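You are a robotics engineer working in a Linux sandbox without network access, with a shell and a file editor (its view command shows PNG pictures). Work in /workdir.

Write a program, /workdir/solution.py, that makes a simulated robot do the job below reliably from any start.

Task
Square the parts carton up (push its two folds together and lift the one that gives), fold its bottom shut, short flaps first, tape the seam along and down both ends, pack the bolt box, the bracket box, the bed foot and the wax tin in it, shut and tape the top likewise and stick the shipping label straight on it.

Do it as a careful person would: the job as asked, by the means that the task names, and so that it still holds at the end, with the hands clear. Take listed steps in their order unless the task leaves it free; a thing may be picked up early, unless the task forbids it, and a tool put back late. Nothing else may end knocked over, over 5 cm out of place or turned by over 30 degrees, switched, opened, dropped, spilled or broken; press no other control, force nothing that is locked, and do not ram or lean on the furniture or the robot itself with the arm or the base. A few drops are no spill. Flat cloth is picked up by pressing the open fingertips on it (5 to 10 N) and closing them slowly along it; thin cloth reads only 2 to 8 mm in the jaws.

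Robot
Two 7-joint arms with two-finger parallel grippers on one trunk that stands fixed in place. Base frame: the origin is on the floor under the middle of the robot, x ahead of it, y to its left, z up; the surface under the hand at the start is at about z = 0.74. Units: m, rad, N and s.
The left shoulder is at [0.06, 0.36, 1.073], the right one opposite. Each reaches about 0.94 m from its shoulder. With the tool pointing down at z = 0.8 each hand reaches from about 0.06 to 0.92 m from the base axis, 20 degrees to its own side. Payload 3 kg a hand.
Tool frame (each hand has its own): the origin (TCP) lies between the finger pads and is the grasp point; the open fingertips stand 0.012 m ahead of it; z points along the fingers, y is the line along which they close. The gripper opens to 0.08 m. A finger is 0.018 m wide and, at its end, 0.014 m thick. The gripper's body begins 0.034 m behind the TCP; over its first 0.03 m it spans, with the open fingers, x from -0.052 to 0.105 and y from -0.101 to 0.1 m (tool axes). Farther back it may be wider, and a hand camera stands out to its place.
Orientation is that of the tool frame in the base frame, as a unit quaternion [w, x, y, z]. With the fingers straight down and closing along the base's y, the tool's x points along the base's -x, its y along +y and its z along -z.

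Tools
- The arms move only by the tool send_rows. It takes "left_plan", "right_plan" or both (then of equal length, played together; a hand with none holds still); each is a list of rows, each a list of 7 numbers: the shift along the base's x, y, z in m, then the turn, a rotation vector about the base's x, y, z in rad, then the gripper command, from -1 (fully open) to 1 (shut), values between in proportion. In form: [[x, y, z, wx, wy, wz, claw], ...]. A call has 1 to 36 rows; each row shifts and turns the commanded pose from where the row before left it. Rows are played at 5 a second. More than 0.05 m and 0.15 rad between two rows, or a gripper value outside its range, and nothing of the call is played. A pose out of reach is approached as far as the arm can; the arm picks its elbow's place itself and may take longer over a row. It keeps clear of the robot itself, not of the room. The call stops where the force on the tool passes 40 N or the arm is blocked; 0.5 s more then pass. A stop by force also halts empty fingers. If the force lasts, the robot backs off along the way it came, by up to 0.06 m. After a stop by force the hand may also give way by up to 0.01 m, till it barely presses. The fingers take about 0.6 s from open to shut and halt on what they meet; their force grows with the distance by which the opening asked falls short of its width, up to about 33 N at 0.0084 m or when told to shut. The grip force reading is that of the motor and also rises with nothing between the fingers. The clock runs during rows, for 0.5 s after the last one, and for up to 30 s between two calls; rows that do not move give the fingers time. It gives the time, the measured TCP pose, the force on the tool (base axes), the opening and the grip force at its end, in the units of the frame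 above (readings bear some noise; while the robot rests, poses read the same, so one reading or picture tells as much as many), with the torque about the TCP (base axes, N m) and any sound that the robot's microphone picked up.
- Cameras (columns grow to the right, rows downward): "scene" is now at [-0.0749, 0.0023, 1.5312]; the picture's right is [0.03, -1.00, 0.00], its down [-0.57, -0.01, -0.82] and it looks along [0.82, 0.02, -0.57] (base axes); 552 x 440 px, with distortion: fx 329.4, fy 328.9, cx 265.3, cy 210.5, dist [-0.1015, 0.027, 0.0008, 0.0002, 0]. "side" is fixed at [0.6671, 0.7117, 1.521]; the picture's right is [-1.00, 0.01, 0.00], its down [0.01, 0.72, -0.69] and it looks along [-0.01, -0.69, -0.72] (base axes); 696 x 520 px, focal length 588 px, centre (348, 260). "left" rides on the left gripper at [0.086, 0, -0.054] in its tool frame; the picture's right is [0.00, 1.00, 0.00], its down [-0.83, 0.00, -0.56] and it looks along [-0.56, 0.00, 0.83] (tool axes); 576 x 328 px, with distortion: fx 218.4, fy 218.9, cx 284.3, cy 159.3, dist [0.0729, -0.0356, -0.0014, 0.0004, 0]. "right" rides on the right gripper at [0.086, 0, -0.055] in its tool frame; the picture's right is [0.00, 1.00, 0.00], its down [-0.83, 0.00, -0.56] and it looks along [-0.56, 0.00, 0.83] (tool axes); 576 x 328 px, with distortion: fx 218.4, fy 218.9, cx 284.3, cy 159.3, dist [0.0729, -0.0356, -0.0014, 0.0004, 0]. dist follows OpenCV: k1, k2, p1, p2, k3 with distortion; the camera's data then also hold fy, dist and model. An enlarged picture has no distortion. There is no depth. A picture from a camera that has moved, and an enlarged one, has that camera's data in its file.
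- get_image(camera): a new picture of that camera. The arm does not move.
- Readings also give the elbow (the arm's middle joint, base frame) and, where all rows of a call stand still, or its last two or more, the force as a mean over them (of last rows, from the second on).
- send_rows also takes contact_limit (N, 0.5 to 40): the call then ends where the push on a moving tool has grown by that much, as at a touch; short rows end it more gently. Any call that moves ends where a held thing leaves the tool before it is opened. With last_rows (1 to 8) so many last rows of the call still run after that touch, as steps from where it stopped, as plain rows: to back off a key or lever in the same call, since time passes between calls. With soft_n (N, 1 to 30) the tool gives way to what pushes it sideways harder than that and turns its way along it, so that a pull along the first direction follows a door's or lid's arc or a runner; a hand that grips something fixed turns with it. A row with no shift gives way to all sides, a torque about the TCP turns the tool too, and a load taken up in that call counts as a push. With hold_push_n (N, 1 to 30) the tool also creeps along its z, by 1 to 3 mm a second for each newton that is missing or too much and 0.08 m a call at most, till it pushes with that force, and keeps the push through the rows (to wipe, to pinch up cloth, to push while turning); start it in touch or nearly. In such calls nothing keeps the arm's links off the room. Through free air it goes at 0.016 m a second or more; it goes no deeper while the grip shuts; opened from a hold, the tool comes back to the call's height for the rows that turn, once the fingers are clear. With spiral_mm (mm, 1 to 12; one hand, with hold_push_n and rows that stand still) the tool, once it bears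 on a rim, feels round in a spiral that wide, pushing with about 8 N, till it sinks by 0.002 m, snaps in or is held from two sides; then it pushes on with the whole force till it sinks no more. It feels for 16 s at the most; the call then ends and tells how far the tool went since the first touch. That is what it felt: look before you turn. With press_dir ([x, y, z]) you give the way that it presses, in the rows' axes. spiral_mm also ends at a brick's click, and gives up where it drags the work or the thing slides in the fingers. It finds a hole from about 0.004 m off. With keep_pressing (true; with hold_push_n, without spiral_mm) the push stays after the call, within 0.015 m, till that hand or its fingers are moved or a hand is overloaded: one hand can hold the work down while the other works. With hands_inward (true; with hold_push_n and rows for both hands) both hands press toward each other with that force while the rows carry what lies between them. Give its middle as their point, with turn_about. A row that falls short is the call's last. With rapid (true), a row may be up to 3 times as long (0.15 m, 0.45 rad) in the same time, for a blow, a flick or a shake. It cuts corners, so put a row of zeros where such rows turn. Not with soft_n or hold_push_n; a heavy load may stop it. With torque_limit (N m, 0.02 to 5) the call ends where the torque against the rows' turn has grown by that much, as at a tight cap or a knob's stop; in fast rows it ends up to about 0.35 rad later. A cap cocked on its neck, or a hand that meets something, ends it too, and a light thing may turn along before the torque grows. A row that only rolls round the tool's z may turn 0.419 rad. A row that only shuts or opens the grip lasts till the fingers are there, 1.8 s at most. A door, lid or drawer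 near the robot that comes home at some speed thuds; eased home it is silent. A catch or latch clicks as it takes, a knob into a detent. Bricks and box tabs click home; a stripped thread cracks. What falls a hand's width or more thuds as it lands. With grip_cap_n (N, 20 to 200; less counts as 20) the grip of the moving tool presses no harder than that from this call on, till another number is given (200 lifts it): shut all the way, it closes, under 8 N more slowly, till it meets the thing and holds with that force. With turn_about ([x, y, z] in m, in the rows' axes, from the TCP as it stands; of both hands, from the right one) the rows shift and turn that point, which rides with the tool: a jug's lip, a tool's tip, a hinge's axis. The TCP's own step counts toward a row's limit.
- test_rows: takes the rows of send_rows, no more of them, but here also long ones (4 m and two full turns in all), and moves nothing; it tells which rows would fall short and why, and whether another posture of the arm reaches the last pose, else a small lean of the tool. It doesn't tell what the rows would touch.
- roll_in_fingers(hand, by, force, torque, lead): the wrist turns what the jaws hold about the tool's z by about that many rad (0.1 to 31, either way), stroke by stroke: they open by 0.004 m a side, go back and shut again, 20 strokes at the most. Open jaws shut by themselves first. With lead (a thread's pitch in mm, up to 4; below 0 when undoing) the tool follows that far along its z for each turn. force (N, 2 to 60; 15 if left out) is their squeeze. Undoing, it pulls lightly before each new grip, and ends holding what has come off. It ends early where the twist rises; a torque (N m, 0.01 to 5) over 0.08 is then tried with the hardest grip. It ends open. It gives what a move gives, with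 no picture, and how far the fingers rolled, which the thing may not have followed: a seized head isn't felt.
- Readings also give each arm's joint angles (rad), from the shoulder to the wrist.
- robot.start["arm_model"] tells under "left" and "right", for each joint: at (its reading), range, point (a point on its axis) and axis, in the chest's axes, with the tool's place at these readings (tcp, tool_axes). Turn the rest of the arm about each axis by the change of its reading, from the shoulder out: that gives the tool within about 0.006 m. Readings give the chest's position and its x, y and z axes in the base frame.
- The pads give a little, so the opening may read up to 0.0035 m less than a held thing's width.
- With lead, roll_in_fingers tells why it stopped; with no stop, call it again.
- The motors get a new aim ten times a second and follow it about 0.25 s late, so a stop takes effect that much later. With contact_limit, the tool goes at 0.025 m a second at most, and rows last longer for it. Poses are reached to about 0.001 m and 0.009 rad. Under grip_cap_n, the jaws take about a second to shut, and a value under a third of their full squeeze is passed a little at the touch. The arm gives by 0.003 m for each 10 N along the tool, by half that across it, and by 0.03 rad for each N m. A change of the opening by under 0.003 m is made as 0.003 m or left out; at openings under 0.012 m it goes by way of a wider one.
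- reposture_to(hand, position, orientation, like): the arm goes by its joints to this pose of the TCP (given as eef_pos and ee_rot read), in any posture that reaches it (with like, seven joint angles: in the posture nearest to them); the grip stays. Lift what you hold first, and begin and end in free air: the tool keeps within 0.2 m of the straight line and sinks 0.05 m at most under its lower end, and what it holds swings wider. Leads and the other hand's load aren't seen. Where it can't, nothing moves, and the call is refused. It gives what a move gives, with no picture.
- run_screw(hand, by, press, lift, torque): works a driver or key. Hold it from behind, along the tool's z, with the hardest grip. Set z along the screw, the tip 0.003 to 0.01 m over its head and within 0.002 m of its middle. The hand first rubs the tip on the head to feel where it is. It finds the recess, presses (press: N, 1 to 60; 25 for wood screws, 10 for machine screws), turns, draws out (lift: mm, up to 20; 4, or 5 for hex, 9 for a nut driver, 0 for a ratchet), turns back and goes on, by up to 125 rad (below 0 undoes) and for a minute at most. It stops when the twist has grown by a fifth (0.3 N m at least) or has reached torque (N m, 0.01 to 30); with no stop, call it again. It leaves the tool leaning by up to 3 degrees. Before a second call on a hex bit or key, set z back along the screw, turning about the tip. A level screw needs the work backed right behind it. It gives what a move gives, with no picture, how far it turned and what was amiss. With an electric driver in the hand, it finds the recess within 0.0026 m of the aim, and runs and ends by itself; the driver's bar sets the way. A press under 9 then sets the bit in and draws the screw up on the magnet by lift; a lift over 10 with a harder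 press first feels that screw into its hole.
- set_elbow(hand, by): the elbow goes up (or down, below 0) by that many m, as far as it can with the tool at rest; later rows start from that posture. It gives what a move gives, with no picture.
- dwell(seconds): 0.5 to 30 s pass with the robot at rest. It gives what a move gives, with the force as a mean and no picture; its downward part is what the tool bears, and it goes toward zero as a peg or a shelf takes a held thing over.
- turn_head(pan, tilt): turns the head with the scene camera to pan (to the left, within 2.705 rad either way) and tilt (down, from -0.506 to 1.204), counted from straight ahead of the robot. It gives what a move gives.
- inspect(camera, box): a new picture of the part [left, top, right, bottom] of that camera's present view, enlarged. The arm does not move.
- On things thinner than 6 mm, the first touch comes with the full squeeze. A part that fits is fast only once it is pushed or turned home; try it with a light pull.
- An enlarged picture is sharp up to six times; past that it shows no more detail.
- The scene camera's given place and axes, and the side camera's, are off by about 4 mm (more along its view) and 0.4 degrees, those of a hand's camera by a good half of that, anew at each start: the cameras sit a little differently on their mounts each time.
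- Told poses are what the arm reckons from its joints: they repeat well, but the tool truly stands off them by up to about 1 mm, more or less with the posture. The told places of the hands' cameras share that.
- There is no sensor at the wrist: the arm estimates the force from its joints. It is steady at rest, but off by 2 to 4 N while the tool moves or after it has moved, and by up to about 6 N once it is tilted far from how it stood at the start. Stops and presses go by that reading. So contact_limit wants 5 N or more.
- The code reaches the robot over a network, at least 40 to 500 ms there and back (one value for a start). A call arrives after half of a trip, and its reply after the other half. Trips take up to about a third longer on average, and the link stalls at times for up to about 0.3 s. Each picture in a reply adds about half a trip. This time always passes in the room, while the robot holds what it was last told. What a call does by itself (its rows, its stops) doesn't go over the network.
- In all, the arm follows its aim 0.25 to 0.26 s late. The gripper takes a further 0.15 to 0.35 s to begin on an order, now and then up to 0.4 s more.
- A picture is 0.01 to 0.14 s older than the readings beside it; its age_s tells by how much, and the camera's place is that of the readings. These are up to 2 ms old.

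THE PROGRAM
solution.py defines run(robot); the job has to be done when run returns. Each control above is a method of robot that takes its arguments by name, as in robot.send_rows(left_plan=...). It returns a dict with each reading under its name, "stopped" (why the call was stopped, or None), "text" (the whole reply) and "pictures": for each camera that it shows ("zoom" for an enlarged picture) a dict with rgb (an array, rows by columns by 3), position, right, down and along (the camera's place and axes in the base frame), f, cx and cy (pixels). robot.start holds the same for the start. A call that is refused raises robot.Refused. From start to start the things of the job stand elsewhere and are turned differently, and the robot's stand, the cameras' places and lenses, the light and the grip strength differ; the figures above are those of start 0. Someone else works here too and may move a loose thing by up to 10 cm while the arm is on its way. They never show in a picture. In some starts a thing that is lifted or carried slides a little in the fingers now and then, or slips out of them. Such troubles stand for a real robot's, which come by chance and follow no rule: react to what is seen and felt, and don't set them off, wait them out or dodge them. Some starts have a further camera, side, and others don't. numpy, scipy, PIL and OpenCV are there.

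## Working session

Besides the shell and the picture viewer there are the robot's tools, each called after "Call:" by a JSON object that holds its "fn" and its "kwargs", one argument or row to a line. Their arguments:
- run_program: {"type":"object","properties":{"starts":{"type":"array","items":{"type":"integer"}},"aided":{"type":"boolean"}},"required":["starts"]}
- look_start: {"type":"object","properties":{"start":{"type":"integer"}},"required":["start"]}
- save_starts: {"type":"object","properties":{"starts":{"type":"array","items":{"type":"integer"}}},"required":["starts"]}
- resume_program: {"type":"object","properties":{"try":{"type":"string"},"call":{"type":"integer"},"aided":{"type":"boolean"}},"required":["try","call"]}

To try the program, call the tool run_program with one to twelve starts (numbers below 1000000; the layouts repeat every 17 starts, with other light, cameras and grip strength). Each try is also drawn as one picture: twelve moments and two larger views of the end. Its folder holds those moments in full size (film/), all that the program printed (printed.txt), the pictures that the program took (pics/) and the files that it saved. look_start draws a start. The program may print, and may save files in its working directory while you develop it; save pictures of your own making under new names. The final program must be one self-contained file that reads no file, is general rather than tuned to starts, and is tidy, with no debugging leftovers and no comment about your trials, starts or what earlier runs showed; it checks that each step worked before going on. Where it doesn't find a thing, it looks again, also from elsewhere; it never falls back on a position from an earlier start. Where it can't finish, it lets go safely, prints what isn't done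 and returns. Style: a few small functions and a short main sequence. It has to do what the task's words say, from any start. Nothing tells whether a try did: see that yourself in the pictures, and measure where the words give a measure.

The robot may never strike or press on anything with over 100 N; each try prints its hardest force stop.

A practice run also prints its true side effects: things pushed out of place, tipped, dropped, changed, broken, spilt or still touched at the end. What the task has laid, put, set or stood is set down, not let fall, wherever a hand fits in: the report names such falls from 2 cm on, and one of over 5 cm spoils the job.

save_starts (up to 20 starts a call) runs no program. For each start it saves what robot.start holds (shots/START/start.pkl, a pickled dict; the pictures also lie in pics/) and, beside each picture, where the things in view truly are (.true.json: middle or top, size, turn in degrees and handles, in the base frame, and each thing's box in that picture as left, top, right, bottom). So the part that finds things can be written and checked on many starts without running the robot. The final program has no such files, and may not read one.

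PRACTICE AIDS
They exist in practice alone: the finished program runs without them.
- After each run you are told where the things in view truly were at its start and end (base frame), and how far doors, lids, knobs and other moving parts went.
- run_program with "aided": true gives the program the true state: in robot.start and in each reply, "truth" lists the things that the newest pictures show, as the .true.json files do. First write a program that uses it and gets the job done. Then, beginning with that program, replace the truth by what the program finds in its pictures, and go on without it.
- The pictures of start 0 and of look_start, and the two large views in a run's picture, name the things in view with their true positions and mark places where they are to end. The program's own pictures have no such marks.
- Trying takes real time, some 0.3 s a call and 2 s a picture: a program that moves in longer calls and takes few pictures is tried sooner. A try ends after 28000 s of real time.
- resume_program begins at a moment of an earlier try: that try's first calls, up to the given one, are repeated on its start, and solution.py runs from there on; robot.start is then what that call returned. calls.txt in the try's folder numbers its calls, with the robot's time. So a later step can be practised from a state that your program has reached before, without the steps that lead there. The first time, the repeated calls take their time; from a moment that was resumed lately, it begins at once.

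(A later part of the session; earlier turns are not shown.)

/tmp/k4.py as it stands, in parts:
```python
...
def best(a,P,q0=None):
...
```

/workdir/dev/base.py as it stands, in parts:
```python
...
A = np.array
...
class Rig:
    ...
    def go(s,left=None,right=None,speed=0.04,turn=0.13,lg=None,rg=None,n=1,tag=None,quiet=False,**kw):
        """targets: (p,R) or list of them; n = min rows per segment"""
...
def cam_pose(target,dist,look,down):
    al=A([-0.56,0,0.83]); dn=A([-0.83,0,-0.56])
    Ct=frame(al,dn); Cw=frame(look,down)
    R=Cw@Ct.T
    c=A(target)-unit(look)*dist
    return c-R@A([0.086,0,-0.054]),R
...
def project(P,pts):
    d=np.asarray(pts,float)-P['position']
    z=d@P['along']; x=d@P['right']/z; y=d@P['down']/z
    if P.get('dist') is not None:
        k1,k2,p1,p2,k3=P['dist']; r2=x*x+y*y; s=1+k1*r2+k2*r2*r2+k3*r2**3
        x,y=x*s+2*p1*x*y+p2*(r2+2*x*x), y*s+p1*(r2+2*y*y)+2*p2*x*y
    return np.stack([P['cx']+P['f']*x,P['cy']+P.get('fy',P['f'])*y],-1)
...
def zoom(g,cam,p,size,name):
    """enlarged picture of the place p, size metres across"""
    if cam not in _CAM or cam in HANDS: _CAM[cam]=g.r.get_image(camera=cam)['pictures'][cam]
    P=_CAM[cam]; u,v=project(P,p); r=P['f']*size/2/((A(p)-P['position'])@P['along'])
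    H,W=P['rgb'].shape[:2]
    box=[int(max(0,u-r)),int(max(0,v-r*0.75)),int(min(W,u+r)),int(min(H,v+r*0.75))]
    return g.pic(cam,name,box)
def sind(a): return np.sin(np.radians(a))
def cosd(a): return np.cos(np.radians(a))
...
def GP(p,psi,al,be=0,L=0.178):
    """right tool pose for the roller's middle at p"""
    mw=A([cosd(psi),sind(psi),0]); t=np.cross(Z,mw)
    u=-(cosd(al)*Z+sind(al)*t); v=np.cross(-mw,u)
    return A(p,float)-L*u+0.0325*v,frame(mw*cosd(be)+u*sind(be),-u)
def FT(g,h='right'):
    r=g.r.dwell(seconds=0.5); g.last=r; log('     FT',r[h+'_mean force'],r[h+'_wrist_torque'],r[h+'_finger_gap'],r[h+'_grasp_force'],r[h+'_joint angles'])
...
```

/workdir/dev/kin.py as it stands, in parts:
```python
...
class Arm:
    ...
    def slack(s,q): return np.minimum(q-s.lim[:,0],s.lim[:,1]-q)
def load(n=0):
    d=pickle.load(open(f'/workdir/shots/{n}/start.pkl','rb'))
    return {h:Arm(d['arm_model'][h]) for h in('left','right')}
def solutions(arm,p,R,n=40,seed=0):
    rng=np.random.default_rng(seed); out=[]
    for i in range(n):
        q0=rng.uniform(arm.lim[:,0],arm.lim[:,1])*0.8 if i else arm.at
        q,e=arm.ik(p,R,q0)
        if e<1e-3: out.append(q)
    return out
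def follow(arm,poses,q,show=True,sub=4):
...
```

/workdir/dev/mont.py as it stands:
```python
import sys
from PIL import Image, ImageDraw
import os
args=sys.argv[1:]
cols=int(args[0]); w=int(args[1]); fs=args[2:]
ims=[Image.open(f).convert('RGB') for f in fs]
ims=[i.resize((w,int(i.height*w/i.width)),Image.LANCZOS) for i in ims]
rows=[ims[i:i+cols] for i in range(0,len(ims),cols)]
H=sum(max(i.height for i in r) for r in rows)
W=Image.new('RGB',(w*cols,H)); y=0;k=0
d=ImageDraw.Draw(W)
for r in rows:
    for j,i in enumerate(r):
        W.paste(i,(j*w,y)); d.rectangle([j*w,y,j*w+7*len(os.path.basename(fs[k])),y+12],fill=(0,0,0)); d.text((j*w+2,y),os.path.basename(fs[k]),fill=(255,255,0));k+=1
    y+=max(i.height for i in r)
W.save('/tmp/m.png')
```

Call:
{"fn": "resume_program", "kwargs": {
  "try": "023_start14",
  "call": 206,
  "aided": true
}}

```text
start 14: the program ran to its end; ended at 425 s after 93 calls; force stops 0; side effects: pk carton back bottom is still touched; pk gun is still touched; picture: runs/024_start14/film.png
truly, at the start (base frame, m): parts carton middle [0.715, 0.095, 0.742], turned -90.0 degrees; bolt box middle [0.91, 0.174, 0.756], turned -165.0 degrees; parts carton inside top [0.67, 0.095, 0.818], turned -90.0 degrees; bracket box middle [0.879, -0.418, 0.757], turned 89.0 degrees; bed foot middle [0.792, 0.47, 0.758], turned 39.0 degrees; wax tin middle [0.799, -0.483, 0.752], turned 31.0 degrees; shipping label middle [0.856, 0.33, 0.815], turned -90.0 degrees; parts carton right bottom flap middle [0.63, -0.09, 0.744], turned to -0.0 degrees (shut 90.0, open 0.0); parts carton back bottom flap middle [0.626, -0.055, 0.751], turned to 0.0 degrees (shut 90.0, open 0.0); parts carton right wall middle [0.715, -0.09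, 0.744], turned to 2.0 degrees (shut 90.0, open 0.0); parts carton back wall middle [0.715, -0.055, 0.751], turned to 178.0 degrees (shut 90.0, open 0.0); parts carton left bottom flap middle [0.63, 0.13, 0.748], turned to 0.0 degrees (shut 90.0, open 0.0); red tape gun middle [0.764, -0.271, 0.769], turned 10.0 degrees; parts carton front bottom flap middle [0.626, 0.095, 0.742], turned to 0.0 degrees (shut 90.0, open 0.0); parts carton left wall middle [0.715, 0.13, 0.748], turned to 2.0 degrees (shut 90.0, open 0.0); parts carton back top flap middle [0.804, -0.055, 0.751], turned to 0.0 degrees (shut 90.0, open 0.0)
truly, at the end (base frame, m): parts carton middle [0.666, -0.032, 0.867], turned 1.0 degrees; bolt box middle [0.91, 0.174, 0.756], turned -165.0 degrees; parts carton inside top [0.664, 0.044, 0.911], turned 1.0 degrees; bracket box middle [0.879, -0.418, 0.757], turned 89.0 degrees; bed foot middle [0.792, 0.47, 0.758], turned 39.0 degrees; wax tin middle [0.799, -0.483, 0.752], turned 31.0 degrees; shipping label middle [0.856, 0.33, 0.815], turned -90.0 degrees; red tape gun middle [0.651, -0.007, 1.102], turned -88.0 degrees; parts carton left bottom flap middle [0.593, 0.041, 0.912], turned to 91.1 degrees (shut 90.0, open 0.0); parts carton left wall middle [0.555, 0.042, 0.866], turned to 87.4 degrees (shut 90.0, open 0.0); parts carton back bottom flap middle [0.669, 0.083, 0.917], turned to 90.4 degrees (shut 90.0, open 0.0); parts carton back wall middle [0.668, 0.121, 0.866], turned to 92.6 degrees (shut 90.0, open 0.0); parts carton front bottom flap middle [0.665, 0.006, 0.917], turned to 89.9 degrees (shut 90.0, open 0.0); parts carton left top flap middle [0.555, 0.042, 0.781], turned to -0.0 degrees (shut 90.0, open 0.0); parts carton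 right bottom flap middle [0.741, 0.048, 0.91], turned to 95.3 degrees (shut 90.0, open 0.0); parts carton back top flap middle [0.669, 0.12, 0.778], turned to 1.4 degrees (shut 90.0, open 0.0)
truly, parts that move: parts carton right bottom flap turns from 90 (shut) to 0 (open) degrees: -0 at the start, -0 to 95.4 on the way, 95.3 at the end; parts carton back bottom flap turns from 90 (shut) to 0 (open) degrees: 0 at the start, 0 to 90.4 on the way, 90.4 at the end; parts carton right wall turns from 90 (shut) to 0 (open) degrees: 2 at the start, 2 to 2 on the way, 2 at the end; parts carton back wall turns from 90 (shut) to 0 (open) degrees: 178 at the start, 92.5 to 178 on the way, 92.6 at the end; parts carton left bottom flap turns from 90 (shut) to 0 (open) degrees: 0 at the start, 0 to 91.1 on the way, 91.1 at the end; parts carton front bottom flap turns from 90 (shut) to 0 (open) degrees: 0 at the start, 0 to 90.1 on the way, 89.9 at the end; parts carton left wall turns from 90 (shut) to 0 (open) degrees: 2 at the start, 2 to 87.5 on the way, 87.4 at the end; parts carton back top flap turns from 90 (shut) to 0 (open) degrees: 0 at the start, 0 to 1.4 on the way, 1.4 at the end
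```

```bash
cd /workdir; dev/lg 180 | grep -v -E "^(left|chest|head)"; d=$(ls -d runs/*/|tail -1); python3 dev/mont.py 6 250 $d/{a,b,c,d,e,f}.png
```

```text
05:50:15
a 88 0.926 [-1. 0. 3.6] 0.0221
 [0.1 -0.1 4.1]
b 65 0.926 [-0.7 0.1 4.] 0.0221
 [0.3 -0.6 5.7]
c 45 0.928 [-0.2 0.2 4.8] 0.0221
 [0.4 -0.1 4.5]
d 20 0.928 [-0.9 0.3 6.7] 0.0221
 [1.5 0.4 6.]
e 0 0.928 [0.7 0.4 7.1] 0.0221
 [0.1 0.6 7.1]
f 0 0.928 [1.4 -0.8 7.] 0.0221
 [1.3 -0.6 6.8]
```

View /tmp/m.png

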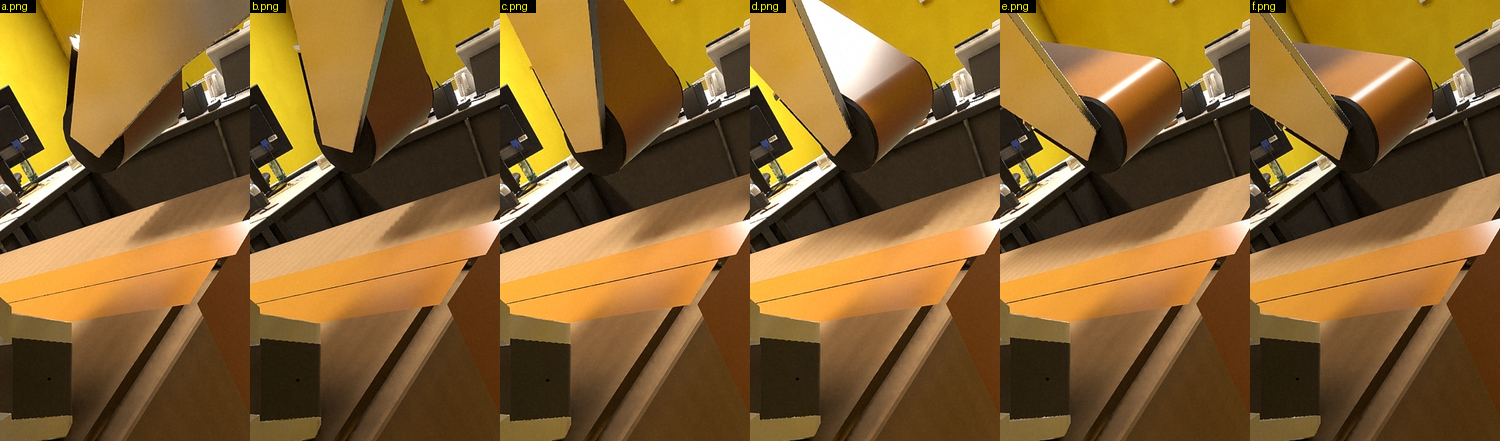

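```bash
cd /workdir; cat dev/kin.py; cat dev/layouts.py
```

```text
import numpy as np, pickle
from scipy.spatial.transform import Rotation as Rot
A=np.array
def _skew(a): return A([[0,-a[2],a[1]],[a[2],0,-a[0]],[-a[1],a[0],0]])
class Arm:
    def __init__(s,m,chest=(0,0,1.0729)):
        s.at=A(m['at']); s.lim=A(m['range']); s.pt=A(m['point'])+chest; s.ax=A(m['axis']); s.ax/=np.linalg.norm(s.ax,axis=1)[:,None]
        s.p=A(m['tcp'])+chest; s.R=Rot.from_matrix(A(m['tool_axes']).T).as_matrix()
        s.K=[_skew(a) for a in s.ax]; s.K2=[k@k for k in s.K]
    def fk(s,q):
        R=np.eye(3); t=np.zeros(3); P=[]; X=[]
        for i in range(7):
            P.append(R@s.pt[i]+t); X.append(R@s.ax[i])
            d=q[i]-s.at[i]; E=np.eye(3)+np.sin(d)*s.K[i]+(1-np.cos(d))*s.K2[i]
            t=t+R@(s.pt[i]-E@s.pt[i]); R=R@E
        return R@s.p+t,R@s.R,A(P),A(X)
    def ik(s,p,R,q,iters=60,rest=None,margin=0.03):
        q=A(q,float)
        for it in range(iters):
            pp,RR,P,X=s.fk(q)
            e=np.r_[p-pp,0.3*Rot.from_matrix(R@RR.T).as_rotvec()]
            if np.linalg.norm(e)<2e-4 and (rest is None or it>8): break
            J=np.vstack([np.cross(X,pp-P).T,0.3*X.T])
            free=np.ones(7)
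            for _ in range(3):
                Jf=J*free; G=Jf.T@np.linalg.inv(Jf@Jf.T+1e-4*np.eye(6))
                dq=G@e
                if rest is not None and it<iters-8: dq+=(np.diag(free)-G@Jf)@(0.2*(rest-q))
                hit=((q+dq<s.lim[:,0]+margin)&(dq<0)|(q+dq>s.lim[:,1]-margin)&(dq>0))&(free>0)&((q<s.lim[:,0]+margin+1e-6)|(q>s.lim[:,1]-margin-1e-6))
                if not hit.any(): break
                free[hit]=0
            q=np.clip(q+dq*min(1,0.3/max(abs(dq).max(),1e-9)),s.lim[:,0]+margin,s.lim[:,1]-margin)
        return q,np.linalg.norm(e)
    def slack(s,q): return np.minimum(q-s.lim[:,0],s.lim[:,1]-q)
def load(n=0):
    d=pickle.load(open(f'/workdir/shots/{n}/start.pkl','rb'))
    return {h:Arm(d['arm_model'][h]) for h in('left','right')}
def solutions(arm,p,R,n=40,seed=0):
    rng=np.random.default_rng(seed); out=[]
    for i in range(n):
        q0=rng.uniform(arm.lim[:,0],arm.lim[:,1])*0.8 if i else arm.at
        q,e=arm.ik(p,R,q0)
        if e<1e-3: out.append(q)
    return out
def follow(arm,poses,q,show=True,sub=4):
    from scipy.spatial.transform import Slerp
    q=A(q,float); p0,R0=arm.fk(q)[:2]; out=[]
    for p,R in poses:
        w=Rot.from_matrix(R@R0.T).as_rotvec(); n=max(1,int(np.ceil(max(np.linalg.norm(w)/0.15,np.linalg.norm(p-p0)/0.04)))); worst=0
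        for k in range(1,n+1):
            q,e=arm.ik(p0+(p-p0)*k/n,Rot.from_rotvec(w*k/n).as_matrix()@R0,q); worst=max(worst,e)
        p0,R0=p,R; P=arm.fk(q)[2]; out.append((q,worst))
        if show: print(q.round(2),'err %.3f'%worst,'slack %.2f(j%d)'%(arm.slack(q).min(),arm.slack(q).argmin()+1),'elb',P[3].round(2),'wr',P[5].round(2))
    return out
import json,glob,numpy as np,cv2
def things(n):
    T={}
    for f in glob.glob(f'/workdir/shots/{n}/pics/*.true.json'):
        t=json.load(open(f))
        for x in (t['things'] if isinstance(t,dict) else t): T[x['name']]=x
    return T
if __name__=='__main__':
    S=300; tiles=[]
    for n in range(17):
        T=things(n); im=np.full((170,390,3),255,np.uint8)
        P=lambda x,y:(int((0.65-y)*S),int((1.05-x)*S))
        for x in np.arange(0.5,1.01,0.1): cv2.line(im,P(x,1),P(x,-1),(225,225,225))
        for y in np.arange(-0.6,0.61,0.1): cv2.line(im,P(0,y),P(2,y),(225,225,225) if abs(y)>0.01 else (150,150,150))
        cv2.line(im,P(0.545,1),P(0.545,-1),(0,150,0))
        for k,col in (('parts carton',(40,110,170)),('bolt box',(255,0,0)),('bracket box',(0,160,0)),('bed foot',(0,60,120)),('wax tin',(0,0,255)),('shipping label',(120,120,120)),('label feeder',(0,0,0)),('red tape gun',(0,120,255))):
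            if k not in T: continue
            t=T[k]; c=np.array(t['centre'][:2]); a=np.radians(t['yaw']); u=np.array([np.cos(a),np.sin(a)]); v=np.array([-u[1],u[0]]); L,W=t['size'][:2]
            if k=='parts carton': c=c+0.075*u; L,W=0.37,0.254
            pts=[(-L/2,-W/2),(L/2,-W/2),(L/2,W/2),(-L/2,W/2)]
            if k in('bed foot','wax tin'): pts=[(0.026*np.cos(b),0.026*np.sin(b)) for b in np.arange(0,6.28,0.5)]
            if k=='red tape gun': pts=[(-.153,-.028),(.142,-.0625),(.154,-.05),(.07,.05),(.02,.062),(-.02,0.02),(-.023,-.008),(-.153,-.008)]
            cv2.polylines(im,[np.array([P(*(c+p*u+q*v)) for p,q in pts])],True,col,1,cv2.LINE_AA)
        cv2.putText(im,str(n),(3,15),0,0.5,(0,0,0)); im[-1]=0; im[:,-1]=0; tiles.append(im)
    tiles+=[np.full_like(tiles[0],255)]*3
    cv2.imwrite('/tmp/m.png',np.vstack([np.hstack(tiles[i:i+4]) for i in range(0,20,4)]))
```

```bash
cd /workdir/dev; cat > /tmp/k1.py <<'E'
import sys; sys.path.insert(0,'/workdir/dev')
import os; os.chdir('/tmp')
from base import *
from kin import *
arm=load(14)['right']
def path(c,psi,top,a0=-45,a1=60):
    t=np.cross(Z,[cosd(psi),sind(psi),0]); c=A([c[0],c[1],top])
    W=[(-0.14,0.08,a0),(-0.1255,-0.048,a0),(-0.1255,0,a0),(-0.11,0.012,-15),(0,0.012,15),(0.11,0.012,40),(0.1255,0,a1),(0.1255,-0.05,a1),(0.1255,-0.05,30)]
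    return [GP(c+s*t+h*Z,psi,a,19) for s,h,a in W]
q0=A([0.293,0.883,0.035,0.911,1.285,1.154,1.309])
for c in ((0.65,0.04),(0.65,-0.03),(0.65,-0.08)):
  for psi in (0,20,35,45,55,65):
    o=[]
    for top in (0.918,0.848):
        P=path(c,psi,top); best=None
        # natural: continue from the pose used so far
        r=follow(arm,[GP([0.7,-0.12,0.97],60,8,19)]+P,q0,show=False)[1:]
        o.append('nat '+' '.join('%d'%(e*1000) for q,e in r)+' sl%.2f'%min(arm.slack(q).min() for q,e in r))
        for q in solutions(arm,*P[4],n=12):
            a=follow(arm,P[4::-1],q,show=False); b=follow(arm,P[4:],q,show=False)
            e=max(e for _,e in a+b); sl=min(arm.slack(x).min() for x,_ in a+b)
            if best is None or (round(e,3),-sl)<best[0]: best=((round(e,3),-sl),q)
        o.append('best %.3f %.2f %s'%(best[0][0],-best[0][1],best[1].round(1)) if best else 'none')
    print(c,psi,' | '.join(o).replace('  ',' '))
E
python3 /tmp/k1.py
```

```text
(0.65, 0.04) 0 nat 0 71 19 0 2 119 168 168 151 sl0.03 | best 0.029 0.03 [-0.4 1.3 1.7 2. -2.5 1.6 -1.8] | nat 2 60 69 27 0 114 169 172 153 sl0.03 | best 0.057 0.03 [-0.4 1.1 1.4 2. -2.4 1.5 -1.5]
(0.65, 0.04) 20 nat 0 0 0 0 0 23 64 64 49 sl0.03 | best 0.000 0.03 [-0.6 1.  1.6 2. -2.4 1.1 -1.8] | nat 0 0 0 0 0 16 65 68 51 sl0.03 | best 0.011 0.03 [-0.4 0.7 1.2 2. -2.4 0.9 -1.4]
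(0.65, 0.04) 35 nat 0 0 0 0 0 0 0 0 0 sl0.03 | best 0.000 0.03 [-0.7 1.3 1.6 2. -2.5 0.8 -2. ] | nat 0 0 0 0 0 0 0 0 0 sl0.03 | best 0.000 0.06 [-0.5 0.9 1.3 2. -2.6 0.6 -1.5]
(0.65, 0.04) 45 nat 0 0 0 0 0 0 0 0 0 sl0.03 | best 0.000 0.03 [-0.7 1.2 1.6 2. -2.4 0.6 -2.1] | nat 0 0 0 0 0 0 0 11 4 sl0.03 | best 0.012 0.03 [ 1.  0.3 -0.3 1.9 2.8 0.3 0.1]
(0.65, 0.04) 55 nat 21 2 0 0 0 0 0 10 1 sl0.03 | best 0.002 0.03 [-0.7 1.5 1.7 2. -2.3 0.5 -2.6] | nat 0 0 0 0 0 0 17 35 27 sl0.03 | best 0.036 0.03 [0.4 0.3 0.2 1.9 2.5 0.4 0.2]
(0.65, 0.04) 65 nat 63 50 32 0 0 0 11 31 22 sl0.03 | best 0.035 0.03 [-0.7 1.5 1.6 1.9 -2.  0.4 -2.9] | nat 41 30 12 0 0 2 39 59 50 sl0.03 | best 0.059 0.03 [0.3 0.3 0.3 1.9 2.2 0.5 0.4]
(0.65, -0.03) 0 nat 0 6 1 0 0 81 127 127 110 sl0.03 | best 0.019 0.03 [-0.6 1.  1.6 2.1 -2.3 1.4 -1.6] | nat 0 9 10 30 0 75 127 130 112 sl0.03 | best 0.047 0.03 [-0.5 0.7 1.3 2.1 -2.2 1.2 -1.3]
(0.65, -0.03) 20 nat 0 0 0 0 0 0 24 23 8 sl0.03 | best 0.000 0.03 [-0.8 1.  1.6 2.1 -2.4 1. -1.8] | nat 0 0 0 0 0 0 24 27 10 sl0.03 | best 0.000 0.03 [-0.7 0.7 1.3 2.1 -2.5 0.8 -1.3]
(0.65, -0.03) 35 nat 0 0 0 0 0 0 0 0 0 sl0.03 | best 0.000 0.03 [ 1.6 0.3 -1.1 1.9 2.8 0.2 0.3] | nat 0 0 0 0 0 0 0 1 0 sl0.03 | best 0.001 0.03 [ 1.7 0.6 -1.2 2.  2.8 0.4 0.5]
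(0.65, -0.03) 45 nat 0 0 0 0 0 0 0 0 0 sl0.03 | best 0.000 0.03 [-0.9 1.4 1.6 2.1 -2.4 0.6 -2.3] | nat 0 0 0 0 0 0 5 24 16 sl0.03 | best 0.024 0.03 [0.4 0.2 0.2 2. 2.7 0.4 0. ]
(0.65, -0.03) 55 nat 9 0 0 0 0 0 1 21 12 sl0.03 | best 0.007 0.03 [-0.9 1.3 1.6 2. -2.2 0.3 -2.5] | nat 0 0 0 0 0 1 28 48 39 sl0.03 | best 0.047 0.03 [ 2.3 -1.7 -1.6 2.1 -2.4 0.5 -2.7]
(0.65, -0.03) 65 nat 54 43 13 0 0 0 18 41 30 sl0.03 | best 0.033 0.03 [-0.9 1.4 1.6 2. -1.8 0.3 -3. ] | nat 35 18 5 0 0 0 49 70 60 sl0.03 | best 0.071 0.03 [0.3 0.2 0.2 2.1 2.1 0.6 0.4]
(0.65, -0.08) 0 nat 0 0 0 0 0 55 99 99 83 sl0.03 | best 0.011 0.03 [-0.8 0.9 1.7 2.2 -2.3 1.3 -1.6] | nat 0 0 0 3 0 49 99 102 84 sl0.03 | best 0.039 0.03 [-0.7 0.6 1.4 2.2 -2.3 1.1 -1.3]
(0.65, -0.08) 20 nat 0 0 0 0 0 0 0 0 0 sl0.03 | best 0.000 0.13 [-0.9 0.4 1.5 2.1 -2.4 0.6 -1.3] | nat 0 0 0 0 0 0 0 0 0 sl0.03 | best 0.000 0.06 [-0.9 0.8 1.4 2.2 -2.6 0.8 -1.4]
(0.65, -0.08) 35 nat 0 0 0 0 0 0 0 0 0 sl0.03 | best 0.000 0.03 [-1.  1.3 1.7 2.2 -2.5 0.7 -2.1] | nat 0 0 0 0 0 0 0 9 2 sl0.03 | best 0.010 0.03 [ 1.5 0.3 -1.1 2.1 2.8 0.4 0.3]
(0.65, -0.08) 45 nat 0 0 0 0 0 0 0 7 0 sl0.03 | best 0.000 0.03 [-1.  1.4 1.7 2.2 -2.4 0.5 -2.4] | nat 0 0 0 0 0 0 14 33 25 sl0.03 | best 0.018 0.03 [ 2.1 -1.7 -1.6 2.2 -2.5 0.6 -2.5]
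(0.65, -0.08) 55 nat 8 0 0 0 0 0 7 28 19 sl0.03 | best 0.012 0.03 [-1.  1.5 1.6 2.1 -2.1 0.4 -2.8] | nat 0 0 0 0 0 6 36 56 48 sl0.03 | best 0.039 0.03 [ 2.1 -1.7 -1.6 2.1 -2.3 0.4 -2.8]
(0.65, -0.08) 65 nat 54 40 11 0 0 0 26 52 29 sl0.03 | best 0.046 0.03 [-1.  1.6 1.6 2.1 -1.7 0.4 -3.2] | nat 32 15 4 0 0 0 44 29 34 sl0.03 | best 0.045 0.03 [0.2 0.2 0.2 2.2 2. 0.7 0.5]
```

```bash
cd /workdir; cat > dev/e12.py <<'E'
def run(robot):
    g=Rig(robot); B=19; y=0.044
    g.cmd['right']=GP([0.50,0.04,0.88],90,45,B)
    g.go(right=[GP([0.50,0.04,0.96],90,45,B),GP([0.66,y,0.96],90,10,B),GP([0.80,y,0.96],90,8,B)],quiet=True)
    g.go(right=GP([0.80,y,0.868],90,8,B),speed=0.02); FT(g)
    g.go(right=GP([0.780,y,0.868],90,8,B),speed=0.005); FT(g)
    g.go(right=[GP([0.780,y,0.91],90,8,B),GP([0.780,y,0.868],90,8,B),GP([0.780,y,0.90],90,8,B)],speed=0.006); FT(g)
    g.go(right=[GP([0.81,y,0.90],90,8,B),GP([0.81,y,0.97],90,8,B)],speed=0.01); FT(g)
    zoom(g,'side',[0.78,y,0.92],0.2,'a'); zoom(g,'scene',[0.78,y,0.92],0.2,'b')
    g.go(right=[GP([0.75,y,0.95],90,0,B),GP([0.75,y,0.924],90,0,B)],speed=0.008); FT(g)
    g.go(right=[GP([0.70,y,0.924],90,0,B),GP([0.68,y,0.97],90,0,B)],speed=0.006); FT(g)
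    zoom(g,'side',[0.72,y,0.92],0.2,'c'); zoom(g,'scene',[0.72,y,0.92],0.2,'d')
E
cat dev/base.py dev/e12.py > solution.py
```

```text
(no output)
```

Call:
{"fn": "resume_program", "kwargs": {
  "try": "023_start14",
  "call": 206,
  "aided": true
}}

```text
start 14: the program ran to its end; ended at 348 s after 19 calls; force stops 0; side effects: pk carton back bottom is still touched; pk gun is still touched; picture: runs/025_start14/film.png
truly, at the start (base frame, m): parts carton middle [0.715, 0.095, 0.742], turned -90.0 degrees; bolt box middle [0.91, 0.174, 0.756], turned -165.0 degrees; parts carton inside top [0.67, 0.095, 0.818], turned -90.0 degrees; bracket box middle [0.879, -0.418, 0.757], turned 89.0 degrees; bed foot middle [0.792, 0.47, 0.758], turned 39.0 degrees; wax tin middle [0.799, -0.483, 0.752], turned 31.0 degrees; shipping label middle [0.856, 0.33, 0.815], turned -90.0 degrees; parts carton right bottom flap middle [0.63, -0.09, 0.744], turned to -0.0 degrees (shut 90.0, open 0.0); parts carton back bottom flap middle [0.626, -0.055, 0.751], turned to 0.0 degrees (shut 90.0, open 0.0); parts carton right wall middle [0.715, -0.09, 0.744], turned to 2.0 degrees (shut 90.0, open 0.0); parts carton back wall middle [0.715, -0.055, 0.751], turned to 178.0 degrees (shut 90.0, open 0.0); parts carton left bottom flap middle [0.63, 0.13, 0.748], turned to 0.0 degrees (shut 90.0, open 0.0); red tape gun middle [0.764, -0.271, 0.769], turned 10.0 degrees; parts carton front bottom flap middle [0.626, 0.095, 0.742], turned to 0.0 degrees (shut 90.0, open 0.0); parts carton left wall middle [0.715, 0.13, 0.748], turned to 2.0 degrees (shut 90.0, open 0.0); parts carton back top flap middle [0.804, -0.055, 0.751], turned to 0.0 degrees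 (shut 90.0, open 0.0)
truly, at the end (base frame, m): parts carton middle [0.666, -0.033, 0.867], turned 1.0 degrees; bolt box middle [0.91, 0.174, 0.756], turned -165.0 degrees; parts carton inside top [0.664, 0.044, 0.911], turned 1.0 degrees; bracket box middle [0.879, -0.418, 0.757], turned 89.0 degrees; bed foot middle [0.792, 0.47, 0.758], turned 39.0 degrees; wax tin middle [0.799, -0.483, 0.752], turned 31.0 degrees; shipping label middle [0.856, 0.33, 0.815], turned -90.0 degrees; red tape gun middle [0.731, 0.042, 1.11], turned -86.0 degrees; parts carton left bottom flap middle [0.593, 0.041, 0.912], turned to 91.1 degrees (shut 90.0, open 0.0); parts carton left wall middle [0.555, 0.041, 0.866], turned to 87.5 degrees (shut 90.0, open 0.0); parts carton back bottom flap middle [0.669, 0.083, 0.917], turned to 90.4 degrees (shut 90.0, open 0.0); parts carton back wall middle [0.668, 0.121, 0.866], turned to 92.5 degrees (shut 90.0, open 0.0); parts carton front bottom flap middle [0.665, 0.005, 0.917], turned to 90.0 degrees (shut 90.0, open 0.0); parts carton left top flap middle [0.555, 0.041, 0.781], turned to -0.0 degrees (shut 90.0, open 0.0); parts carton right bottom flap middle [0.741, 0.047, 0.91], turned to 95.3 degrees (shut 90.0, open 0.0); parts carton back top flap middle [0.668, 0.12, 0.778], turned to 1.2 degrees (shut 90.0, open 0.0)
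truly, parts that move: parts carton right bottom flap turns from 90 (shut) to 0 (open) degrees: -0 at the start, -0 to 95.3 on the way, 95.3 at the end; parts carton back bottom flap turns from 90 (shut) to 0 (open) degrees: 0 at the start, 0 to 90.4 on the way, 90.4 at the end; parts carton right wall turns from 90 (shut) to 0 (open) degrees: 2 at the start, 2 to 2 on the way, 2 at the end; parts carton back wall turns from 90 (shut) to 0 (open) degrees: 178 at the start, 92.5 to 178 on the way, 92.5 at the end; parts carton left bottom flap turns from 90 (shut) to 0 (open) degrees: 0 at the start, 0 to 91.1 on the way, 91.1 at the end; parts carton front bottom flap turns from 90 (shut) to 0 (open) degrees: 0 at the start, 0 to 90.1 on the way, 90 at the end; parts carton left wall turns from 90 (shut) to 0 (open) degrees: 2 at the start, 2 to 87.5 on the way, 87.5 at the end; parts carton back top flap turns from 90 (shut) to 0 (open) degrees: 0 at the start, 0 to 1.2 on the way, 1.2 at the end
```

```bash
cd /workdir; dev/lg 110 | grep -v -E "^(left|chest|head)"; d=$(ls -d runs/*/|tail -1); python3 dev/mont.py 4 380 $d/{a,b,c,d}.png
```

```text
05:57:06
[t=319.7] r:[0.8085 0.0439 1.0498] F=[-0.2 -1.4 -1.5] g=0.0221 
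 FT [-0.53, -1.67, -2.06] [-0.08, 0.11, 0.02] 0.0221 21.3 [0.267, 0.93, 0.108, 1.007, 1.286, 1.082, 1.175]
[t=322.7] r:[0.7903 0.0437 1.05] F=[4.4 -1.3 -3.1] g=0.0222 ERR 0.003 
 FT [4.52, -1.59, -2.96] [0.12, -0.45, -0.03] 0.0222 21.0 [0.26, 0.838, 0.127, 1.159, 1.319, 1.042, 1.089]
[t=328.9] r:[0.7896 0.0434 1.0817] F=[3.2 -1.6 -3.5] g=0.0226 
 FT [3.24, -1.54, -3.32] [0.09, -0.5, -0.13] 0.0226 21.8 [0.253, 0.803, 0.134, 1.15, 1.292, 1.052, 1.145]
[t=333.2] r:[0.8179 0.0441 1.1515] F=[0.5 -1.8 -1.7] g=0.0221 
 FT [0.54, -1.87, -1.61] [-0.24, 0.06, -0.26] 0.0221 21.0 [0.267, 0.934, 0.106, 0.789, 1.189, 1.155, 1.401]
[t=339.5] r:[0.7837 0.0437 1.1109] F=[1.9 -2.2 10.1] g=0.0221 ERR 0.009 
 FT [1.66, -2.19, 10.07] [-0.18, 0.21, 0.13] 0.0221 20.8 [0.276, 0.796, 0.082, 1.094, 1.283, 1.152, 1.358]
[t=345.3] r:[0.7138 0.0443 1.1481] F=[0.4 -1.7 -4.] g=0.0221 
 FT [0.37, -1.59, -3.81] [-0.09, 0.04, -0.21] 0.0221 20.8 [0.276, 0.501, 0.117, 1.468, 1.328, 1.089, 1.285]
```

View /tmp/m.png

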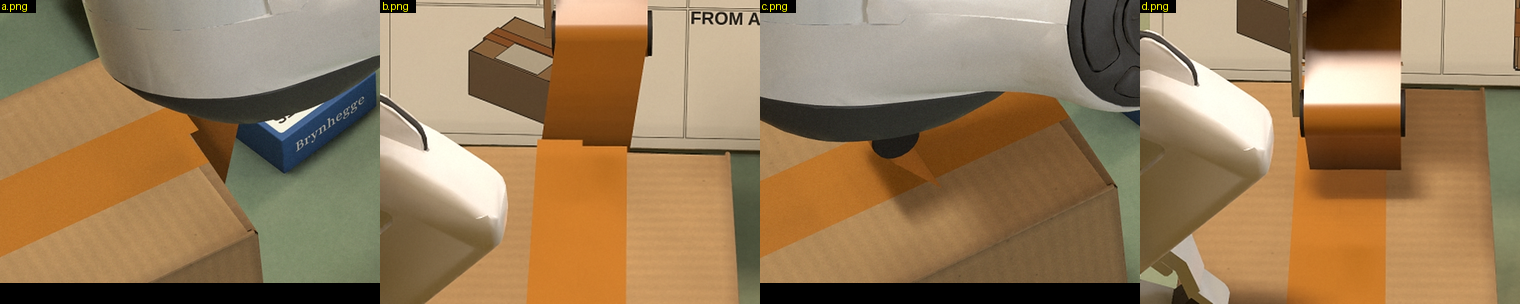

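```bash
cd /workdir; cat > dev/e12.py <<'E'
def run(robot):
    g=Rig(robot); B=19; y=0.044
    g.go(left=[(g.cmd['left'][0]+[0,0.02,0.04],None),([0.62,0.25,1.0],None),cam_pose([0.75,0.04,0.91],0.24,[-0.15,-1,-0.45],[0,0,-1])],lg=-1)
    g.go(left=cam_pose([0.777,0.04,0.895],0.22,[-0.4,-1,-0.3],[0,0,-1]))
    zoom(g,'left',[0.777,0.04,0.895],0.14,'a')
E
cat dev/base.py dev/e12.py > solution.py; tail -1 runs/025_start14/calls.txt
```

```text
225 347.4 s inspect
```

Call:
{"fn": "resume_program", "kwargs": {
  "try": "025_start14",
  "call": 225,
  "aided": true
}}

```text
start 14: the program ran to its end; ended at 355 s after 4 calls; force stops 0; side effects: pk gun is still touched; pk label feed is still touched; picture: runs/026_start14/film.png
truly, at the start (base frame, m): parts carton middle [0.715, 0.095, 0.742], turned -90.0 degrees; bolt box middle [0.91, 0.174, 0.756], turned -165.0 degrees; parts carton inside top [0.67, 0.095, 0.818], turned -90.0 degrees; bracket box middle [0.879, -0.418, 0.757], turned 89.0 degrees; bed foot middle [0.792, 0.47, 0.758], turned 39.0 degrees; wax tin middle [0.799, -0.483, 0.752], turned 31.0 degrees; shipping label middle [0.856, 0.33, 0.815], turned -90.0 degrees; parts carton right bottom flap middle [0.63, -0.09, 0.744], turned to -0.0 degrees (shut 90.0, open 0.0); parts carton back bottom flap middle [0.626, -0.055, 0.751], turned to 0.0 degrees (shut 90.0, open 0.0); parts carton right wall middle [0.715, -0.09, 0.744], turned to 2.0 degrees (shut 90.0, open 0.0); parts carton back wall middle [0.715, -0.055, 0.751], turned to 178.0 degrees (shut 90.0, open 0.0); parts carton left bottom flap middle [0.63, 0.13, 0.748], turned to 0.0 degrees (shut 90.0, open 0.0); red tape gun middle [0.764, -0.271,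 0.769], turned 10.0 degrees; parts carton front bottom flap middle [0.626, 0.095, 0.742], turned to 0.0 degrees (shut 90.0, open 0.0); parts carton left wall middle [0.715, 0.13, 0.748], turned to 2.0 degrees (shut 90.0, open 0.0); parts carton back top flap middle [0.804, -0.055, 0.751], turned to 0.0 degrees (shut 90.0, open 0.0)
truly, at the end (base frame, m): parts carton middle [0.658, -0.022, 0.866], turned -1.0 degrees; bolt box middle [0.91, 0.174, 0.756], turned -165.0 degrees; parts carton inside top [0.659, 0.055, 0.911], turned -1.0 degrees; bracket box middle [0.879, -0.418, 0.757], turned 89.0 degrees; bed foot middle [0.792, 0.47, 0.758], turned 39.0 degrees; wax tin middle [0.799, -0.483, 0.752], turned 31.0 degrees; shipping label middle [0.856, 0.33, 0.815], turned -90.0 degrees; red tape gun middle [0.731, 0.043, 1.11], turned -86.0 degrees; parts carton right wall middle [0.774, 0.054, 0.866], turned to 87.5 degrees (shut 90.0, open 0.0); parts carton right bottom flap middle [0.736, 0.056, 0.91], turned to 95.2 degrees (shut 90.0, open 0.0); parts carton back wall middle [0.666, 0.132, 0.866], turned to 92.5 degrees (shut 90.0, open 0.0); parts carton back bottom flap middle [0.666, 0.094, 0.917], turned to 90.4 degrees (shut 90.0, open 0.0); parts carton right top flap middle [0.774, 0.054, 0.782], turned to -0.0 degrees (shut 90.0, open 0.0); parts carton back top flap middle [0.666, 0.131, 0.778], turned to 1.7 degrees (shut 90.0, open 0.0); parts carton front bottom flap middle [0.659, 0.017, 0.917], turned to 90.0 degrees (shut 90.0, open 0.0); label feeder middle [0.886, 0.33, 0.777], turned -90.0 degrees
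truly, parts that move: parts carton right bottom flap turns from 90 (shut) to 0 (open) degrees: -0 at the start, -0 to 95.3 on the way, 95.2 at the end; parts carton back bottom flap turns from 90 (shut) to 0 (open) degrees: 0 at the start, 0 to 90.4 on the way, 90.4 at the end; parts carton right wall turns from 90 (shut) to 0 (open) degrees: 2 at the start, 2 to 87.5 on the way, 87.5 at the end; parts carton back wall turns from 90 (shut) to 0 (open) degrees: 178 at the start, 92.5 to 178 on the way, 92.5 at the end; parts carton left bottom flap turns from 90 (shut) to 0 (open) degrees: 0 at the start, 0 to 91.1 on the way, 91.1 at the end; parts carton front bottom flap turns from 90 (shut) to 0 (open) degrees: 0 at the start, 0 to 90.1 on the way, 90 at the end; parts carton left wall turns from 90 (shut) to 0 (open) degrees: 2 at the start, 2 to 87.5 on the way, 87.5 at the end; parts carton back top flap turns from 90 (shut) to 0 (open) degrees: 0 at the start, 0 to 1.7 on the way, 1.7 at the end
```

```bash
cd /workdir; dev/lg 110 | grep -v -E "^(left|chest|head)"; d=$(ls -d runs/*/|tail -1); python3 - <<E
from PIL import Image
i=Image.open('runs/021_start14/a.png'); W,H=i.size; i.crop((int(W*.25),0,int(W*.8),int(H*.85))).save('/tmp/old.png')
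E
python3 dev/mont.py 2 600 $d/a.png /tmp/old.png
```

```text
06:01:16
[t=352.5] l:[0.7712 0.1889 0.9204] F=[1.6 -3.9 -2.] g=0.08 ERR 0.012 
[t=354.0] l:[0.787 0.1822 0.9069] F=[-1.7 -4.7 -1.4] g=0.08 ERR 0.047 RERR 0.178 left hand out of reach, appro
```

View /tmp/m.png

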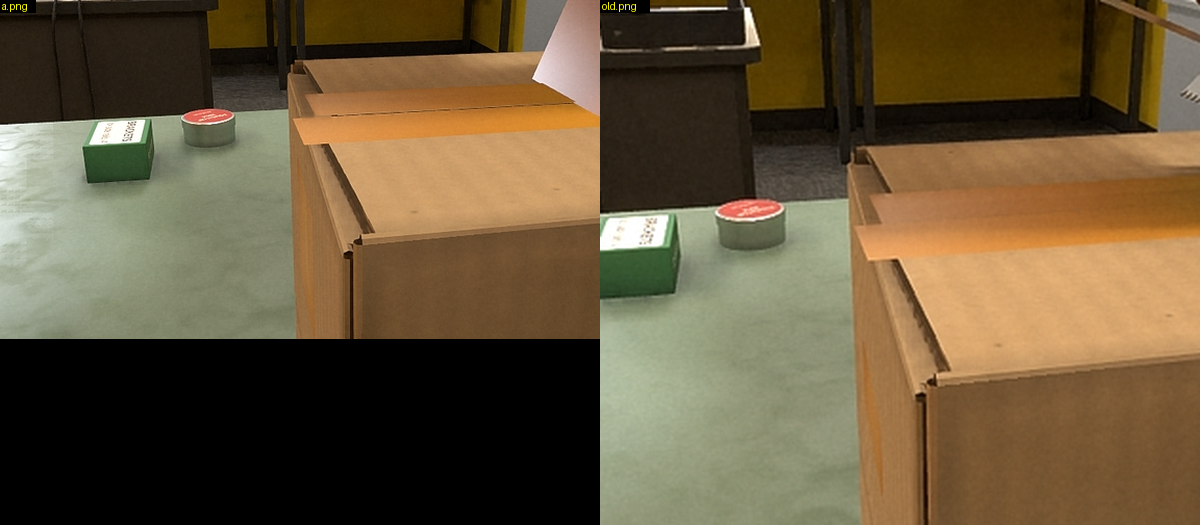

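```bash
cd /workdir; python3 - <<E
import cv2,numpy as np,pickle,sys
sys.path.insert(0,'dev'); import os; os.chdir('/tmp')
from base import project
o=[]
for f,x0,y0 in (('026_start14',0.774,0.054),('021_start14',0.775,0.04)):
    P=pickle.load(open(f'/workdir/runs/{f}/a.pkl','rb'))[0]
    ys,zs=np.meshgrid(np.linspace(y0-0.085,y0+0.085,340),np.linspace(0.925,0.83,190))
    pts=np.stack([x0+0.002+(ys-y0)*(0.062 if f[2]=='6' else 0.045),ys,zs],-1)
    uv=project(P,pts).astype(np.float32)
    im=cv2.remap(P['rgb'],uv[...,0],uv[...,1],cv2.INTER_LINEAR)
    s=cv2.cvtColor(im,cv2.COLOR_RGB2HSV)[...,1]
    o.append(np.vstack([im[...,::-1],cv2.cvtColor(np.clip((s.astype(float)-120)*4,0,255).astype(np.uint8),cv2.COLOR_GRAY2BGR)]))
cv2.imwrite('/tmp/m.png',np.hstack(o))
E
```

```text
Traceback (most recent call last):
  File "<stdin>", line 3, in <module>
ModuleNotFoundError: No module named 'base'
```

View /tmp/m.png

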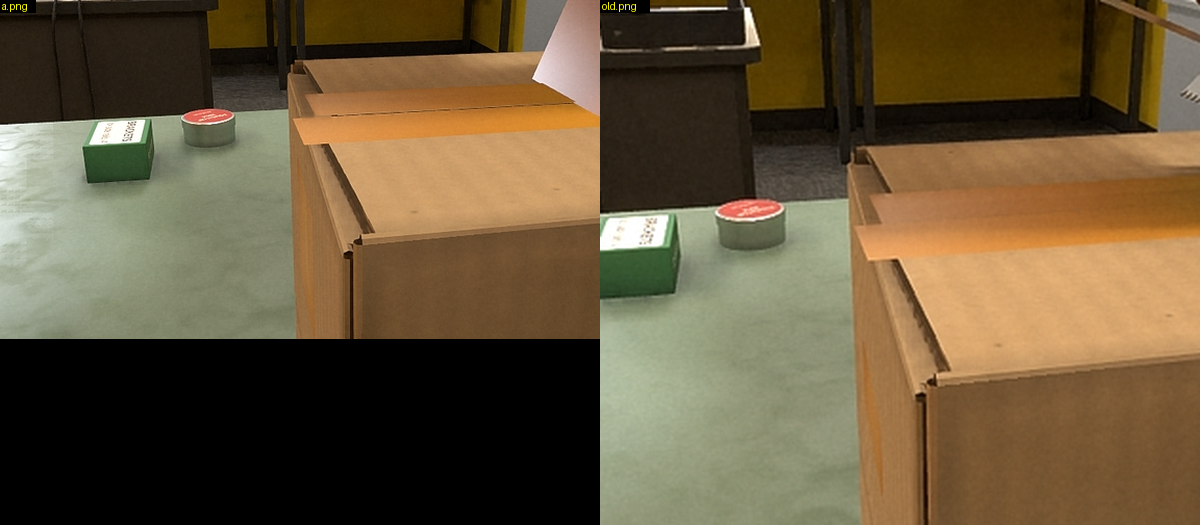

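```bash
cd /tmp; python3 - <<E
import cv2,numpy as np,pickle,sys
sys.path.insert(0,'/workdir/dev')
from base import project
o=[]
for f,x0,y0 in (('026_start14',0.774,0.054),('021_start14',0.775,0.04)):
    P=pickle.load(open(f'/workdir/runs/{f}/a.pkl','rb'))[0]
    ys,zs=np.meshgrid(np.linspace(y0-0.085,y0+0.085,340),np.linspace(0.925,0.83,190))
    pts=np.stack([x0+0.002+(ys-y0)*(0.062 if f[2]=='6' else 0.045),ys,zs],-1)
    uv=project(P,pts).astype(np.float32)
    im=cv2.remap(P['rgb'],uv[...,0],uv[...,1],cv2.INTER_LINEAR)
    s=cv2.cvtColor(im,cv2.COLOR_RGB2HSV)[...,1]
    o.append(np.vstack([im[...,::-1],cv2.cvtColor(np.clip((s.astype(float)-120)*4,0,255).astype(np.uint8),cv2.COLOR_GRAY2BGR)]))
cv2.imwrite('/tmp/m.png',np.hstack(o))
E
```

```text
(no output)
```

View /tmp/m.png

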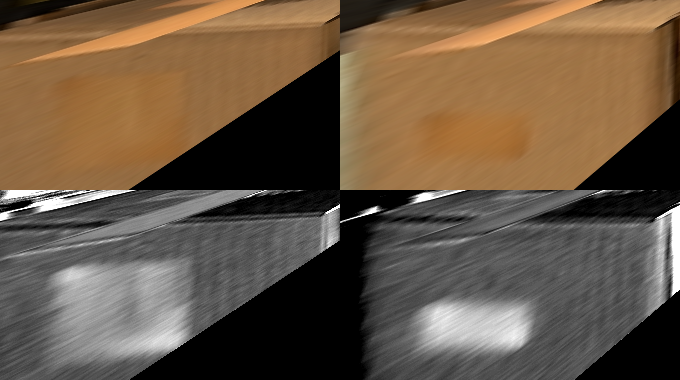

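```bash
cd /tmp; python3 - <<E
import cv2,numpy as np,pickle,sys
sys.path.insert(0,'/workdir/dev')
from base import project
o=[]
for f,n in (('023_start14','e'),('022_start14','f'),('022_start14','e')):
    P=pickle.load(open(f'/workdir/runs/{f}/{n}.pkl','rb'))[0]
    ys,zs=np.meshgrid(np.linspace(0.041+0.085,0.041-0.085,340),np.linspace(0.925,0.83,190))
    pts=np.stack([0.553+(ys-0.041)*0.027,ys,zs],-1)
    uv=project(P,pts).astype(np.float32)
    im=cv2.remap(P['rgb'],uv[...,0],uv[...,1],cv2.INTER_LINEAR)
    s=cv2.cvtColor(im,cv2.COLOR_RGB2HSV)[...,1]
    im=(255*(im/255.)**0.6).astype(np.uint8)
    for z in range(10,190,20): im[z,:8]=255
    o.append(np.vstack([im[...,::-1],cv2.cvtColor(np.clip((s.astype(float)-120)*3,0,255).astype(np.uint8),cv2.COLOR_GRAY2BGR)]))
cv2.imwrite('/tmp/m.png',np.hstack(o))
E
```

```text
(no output)
```

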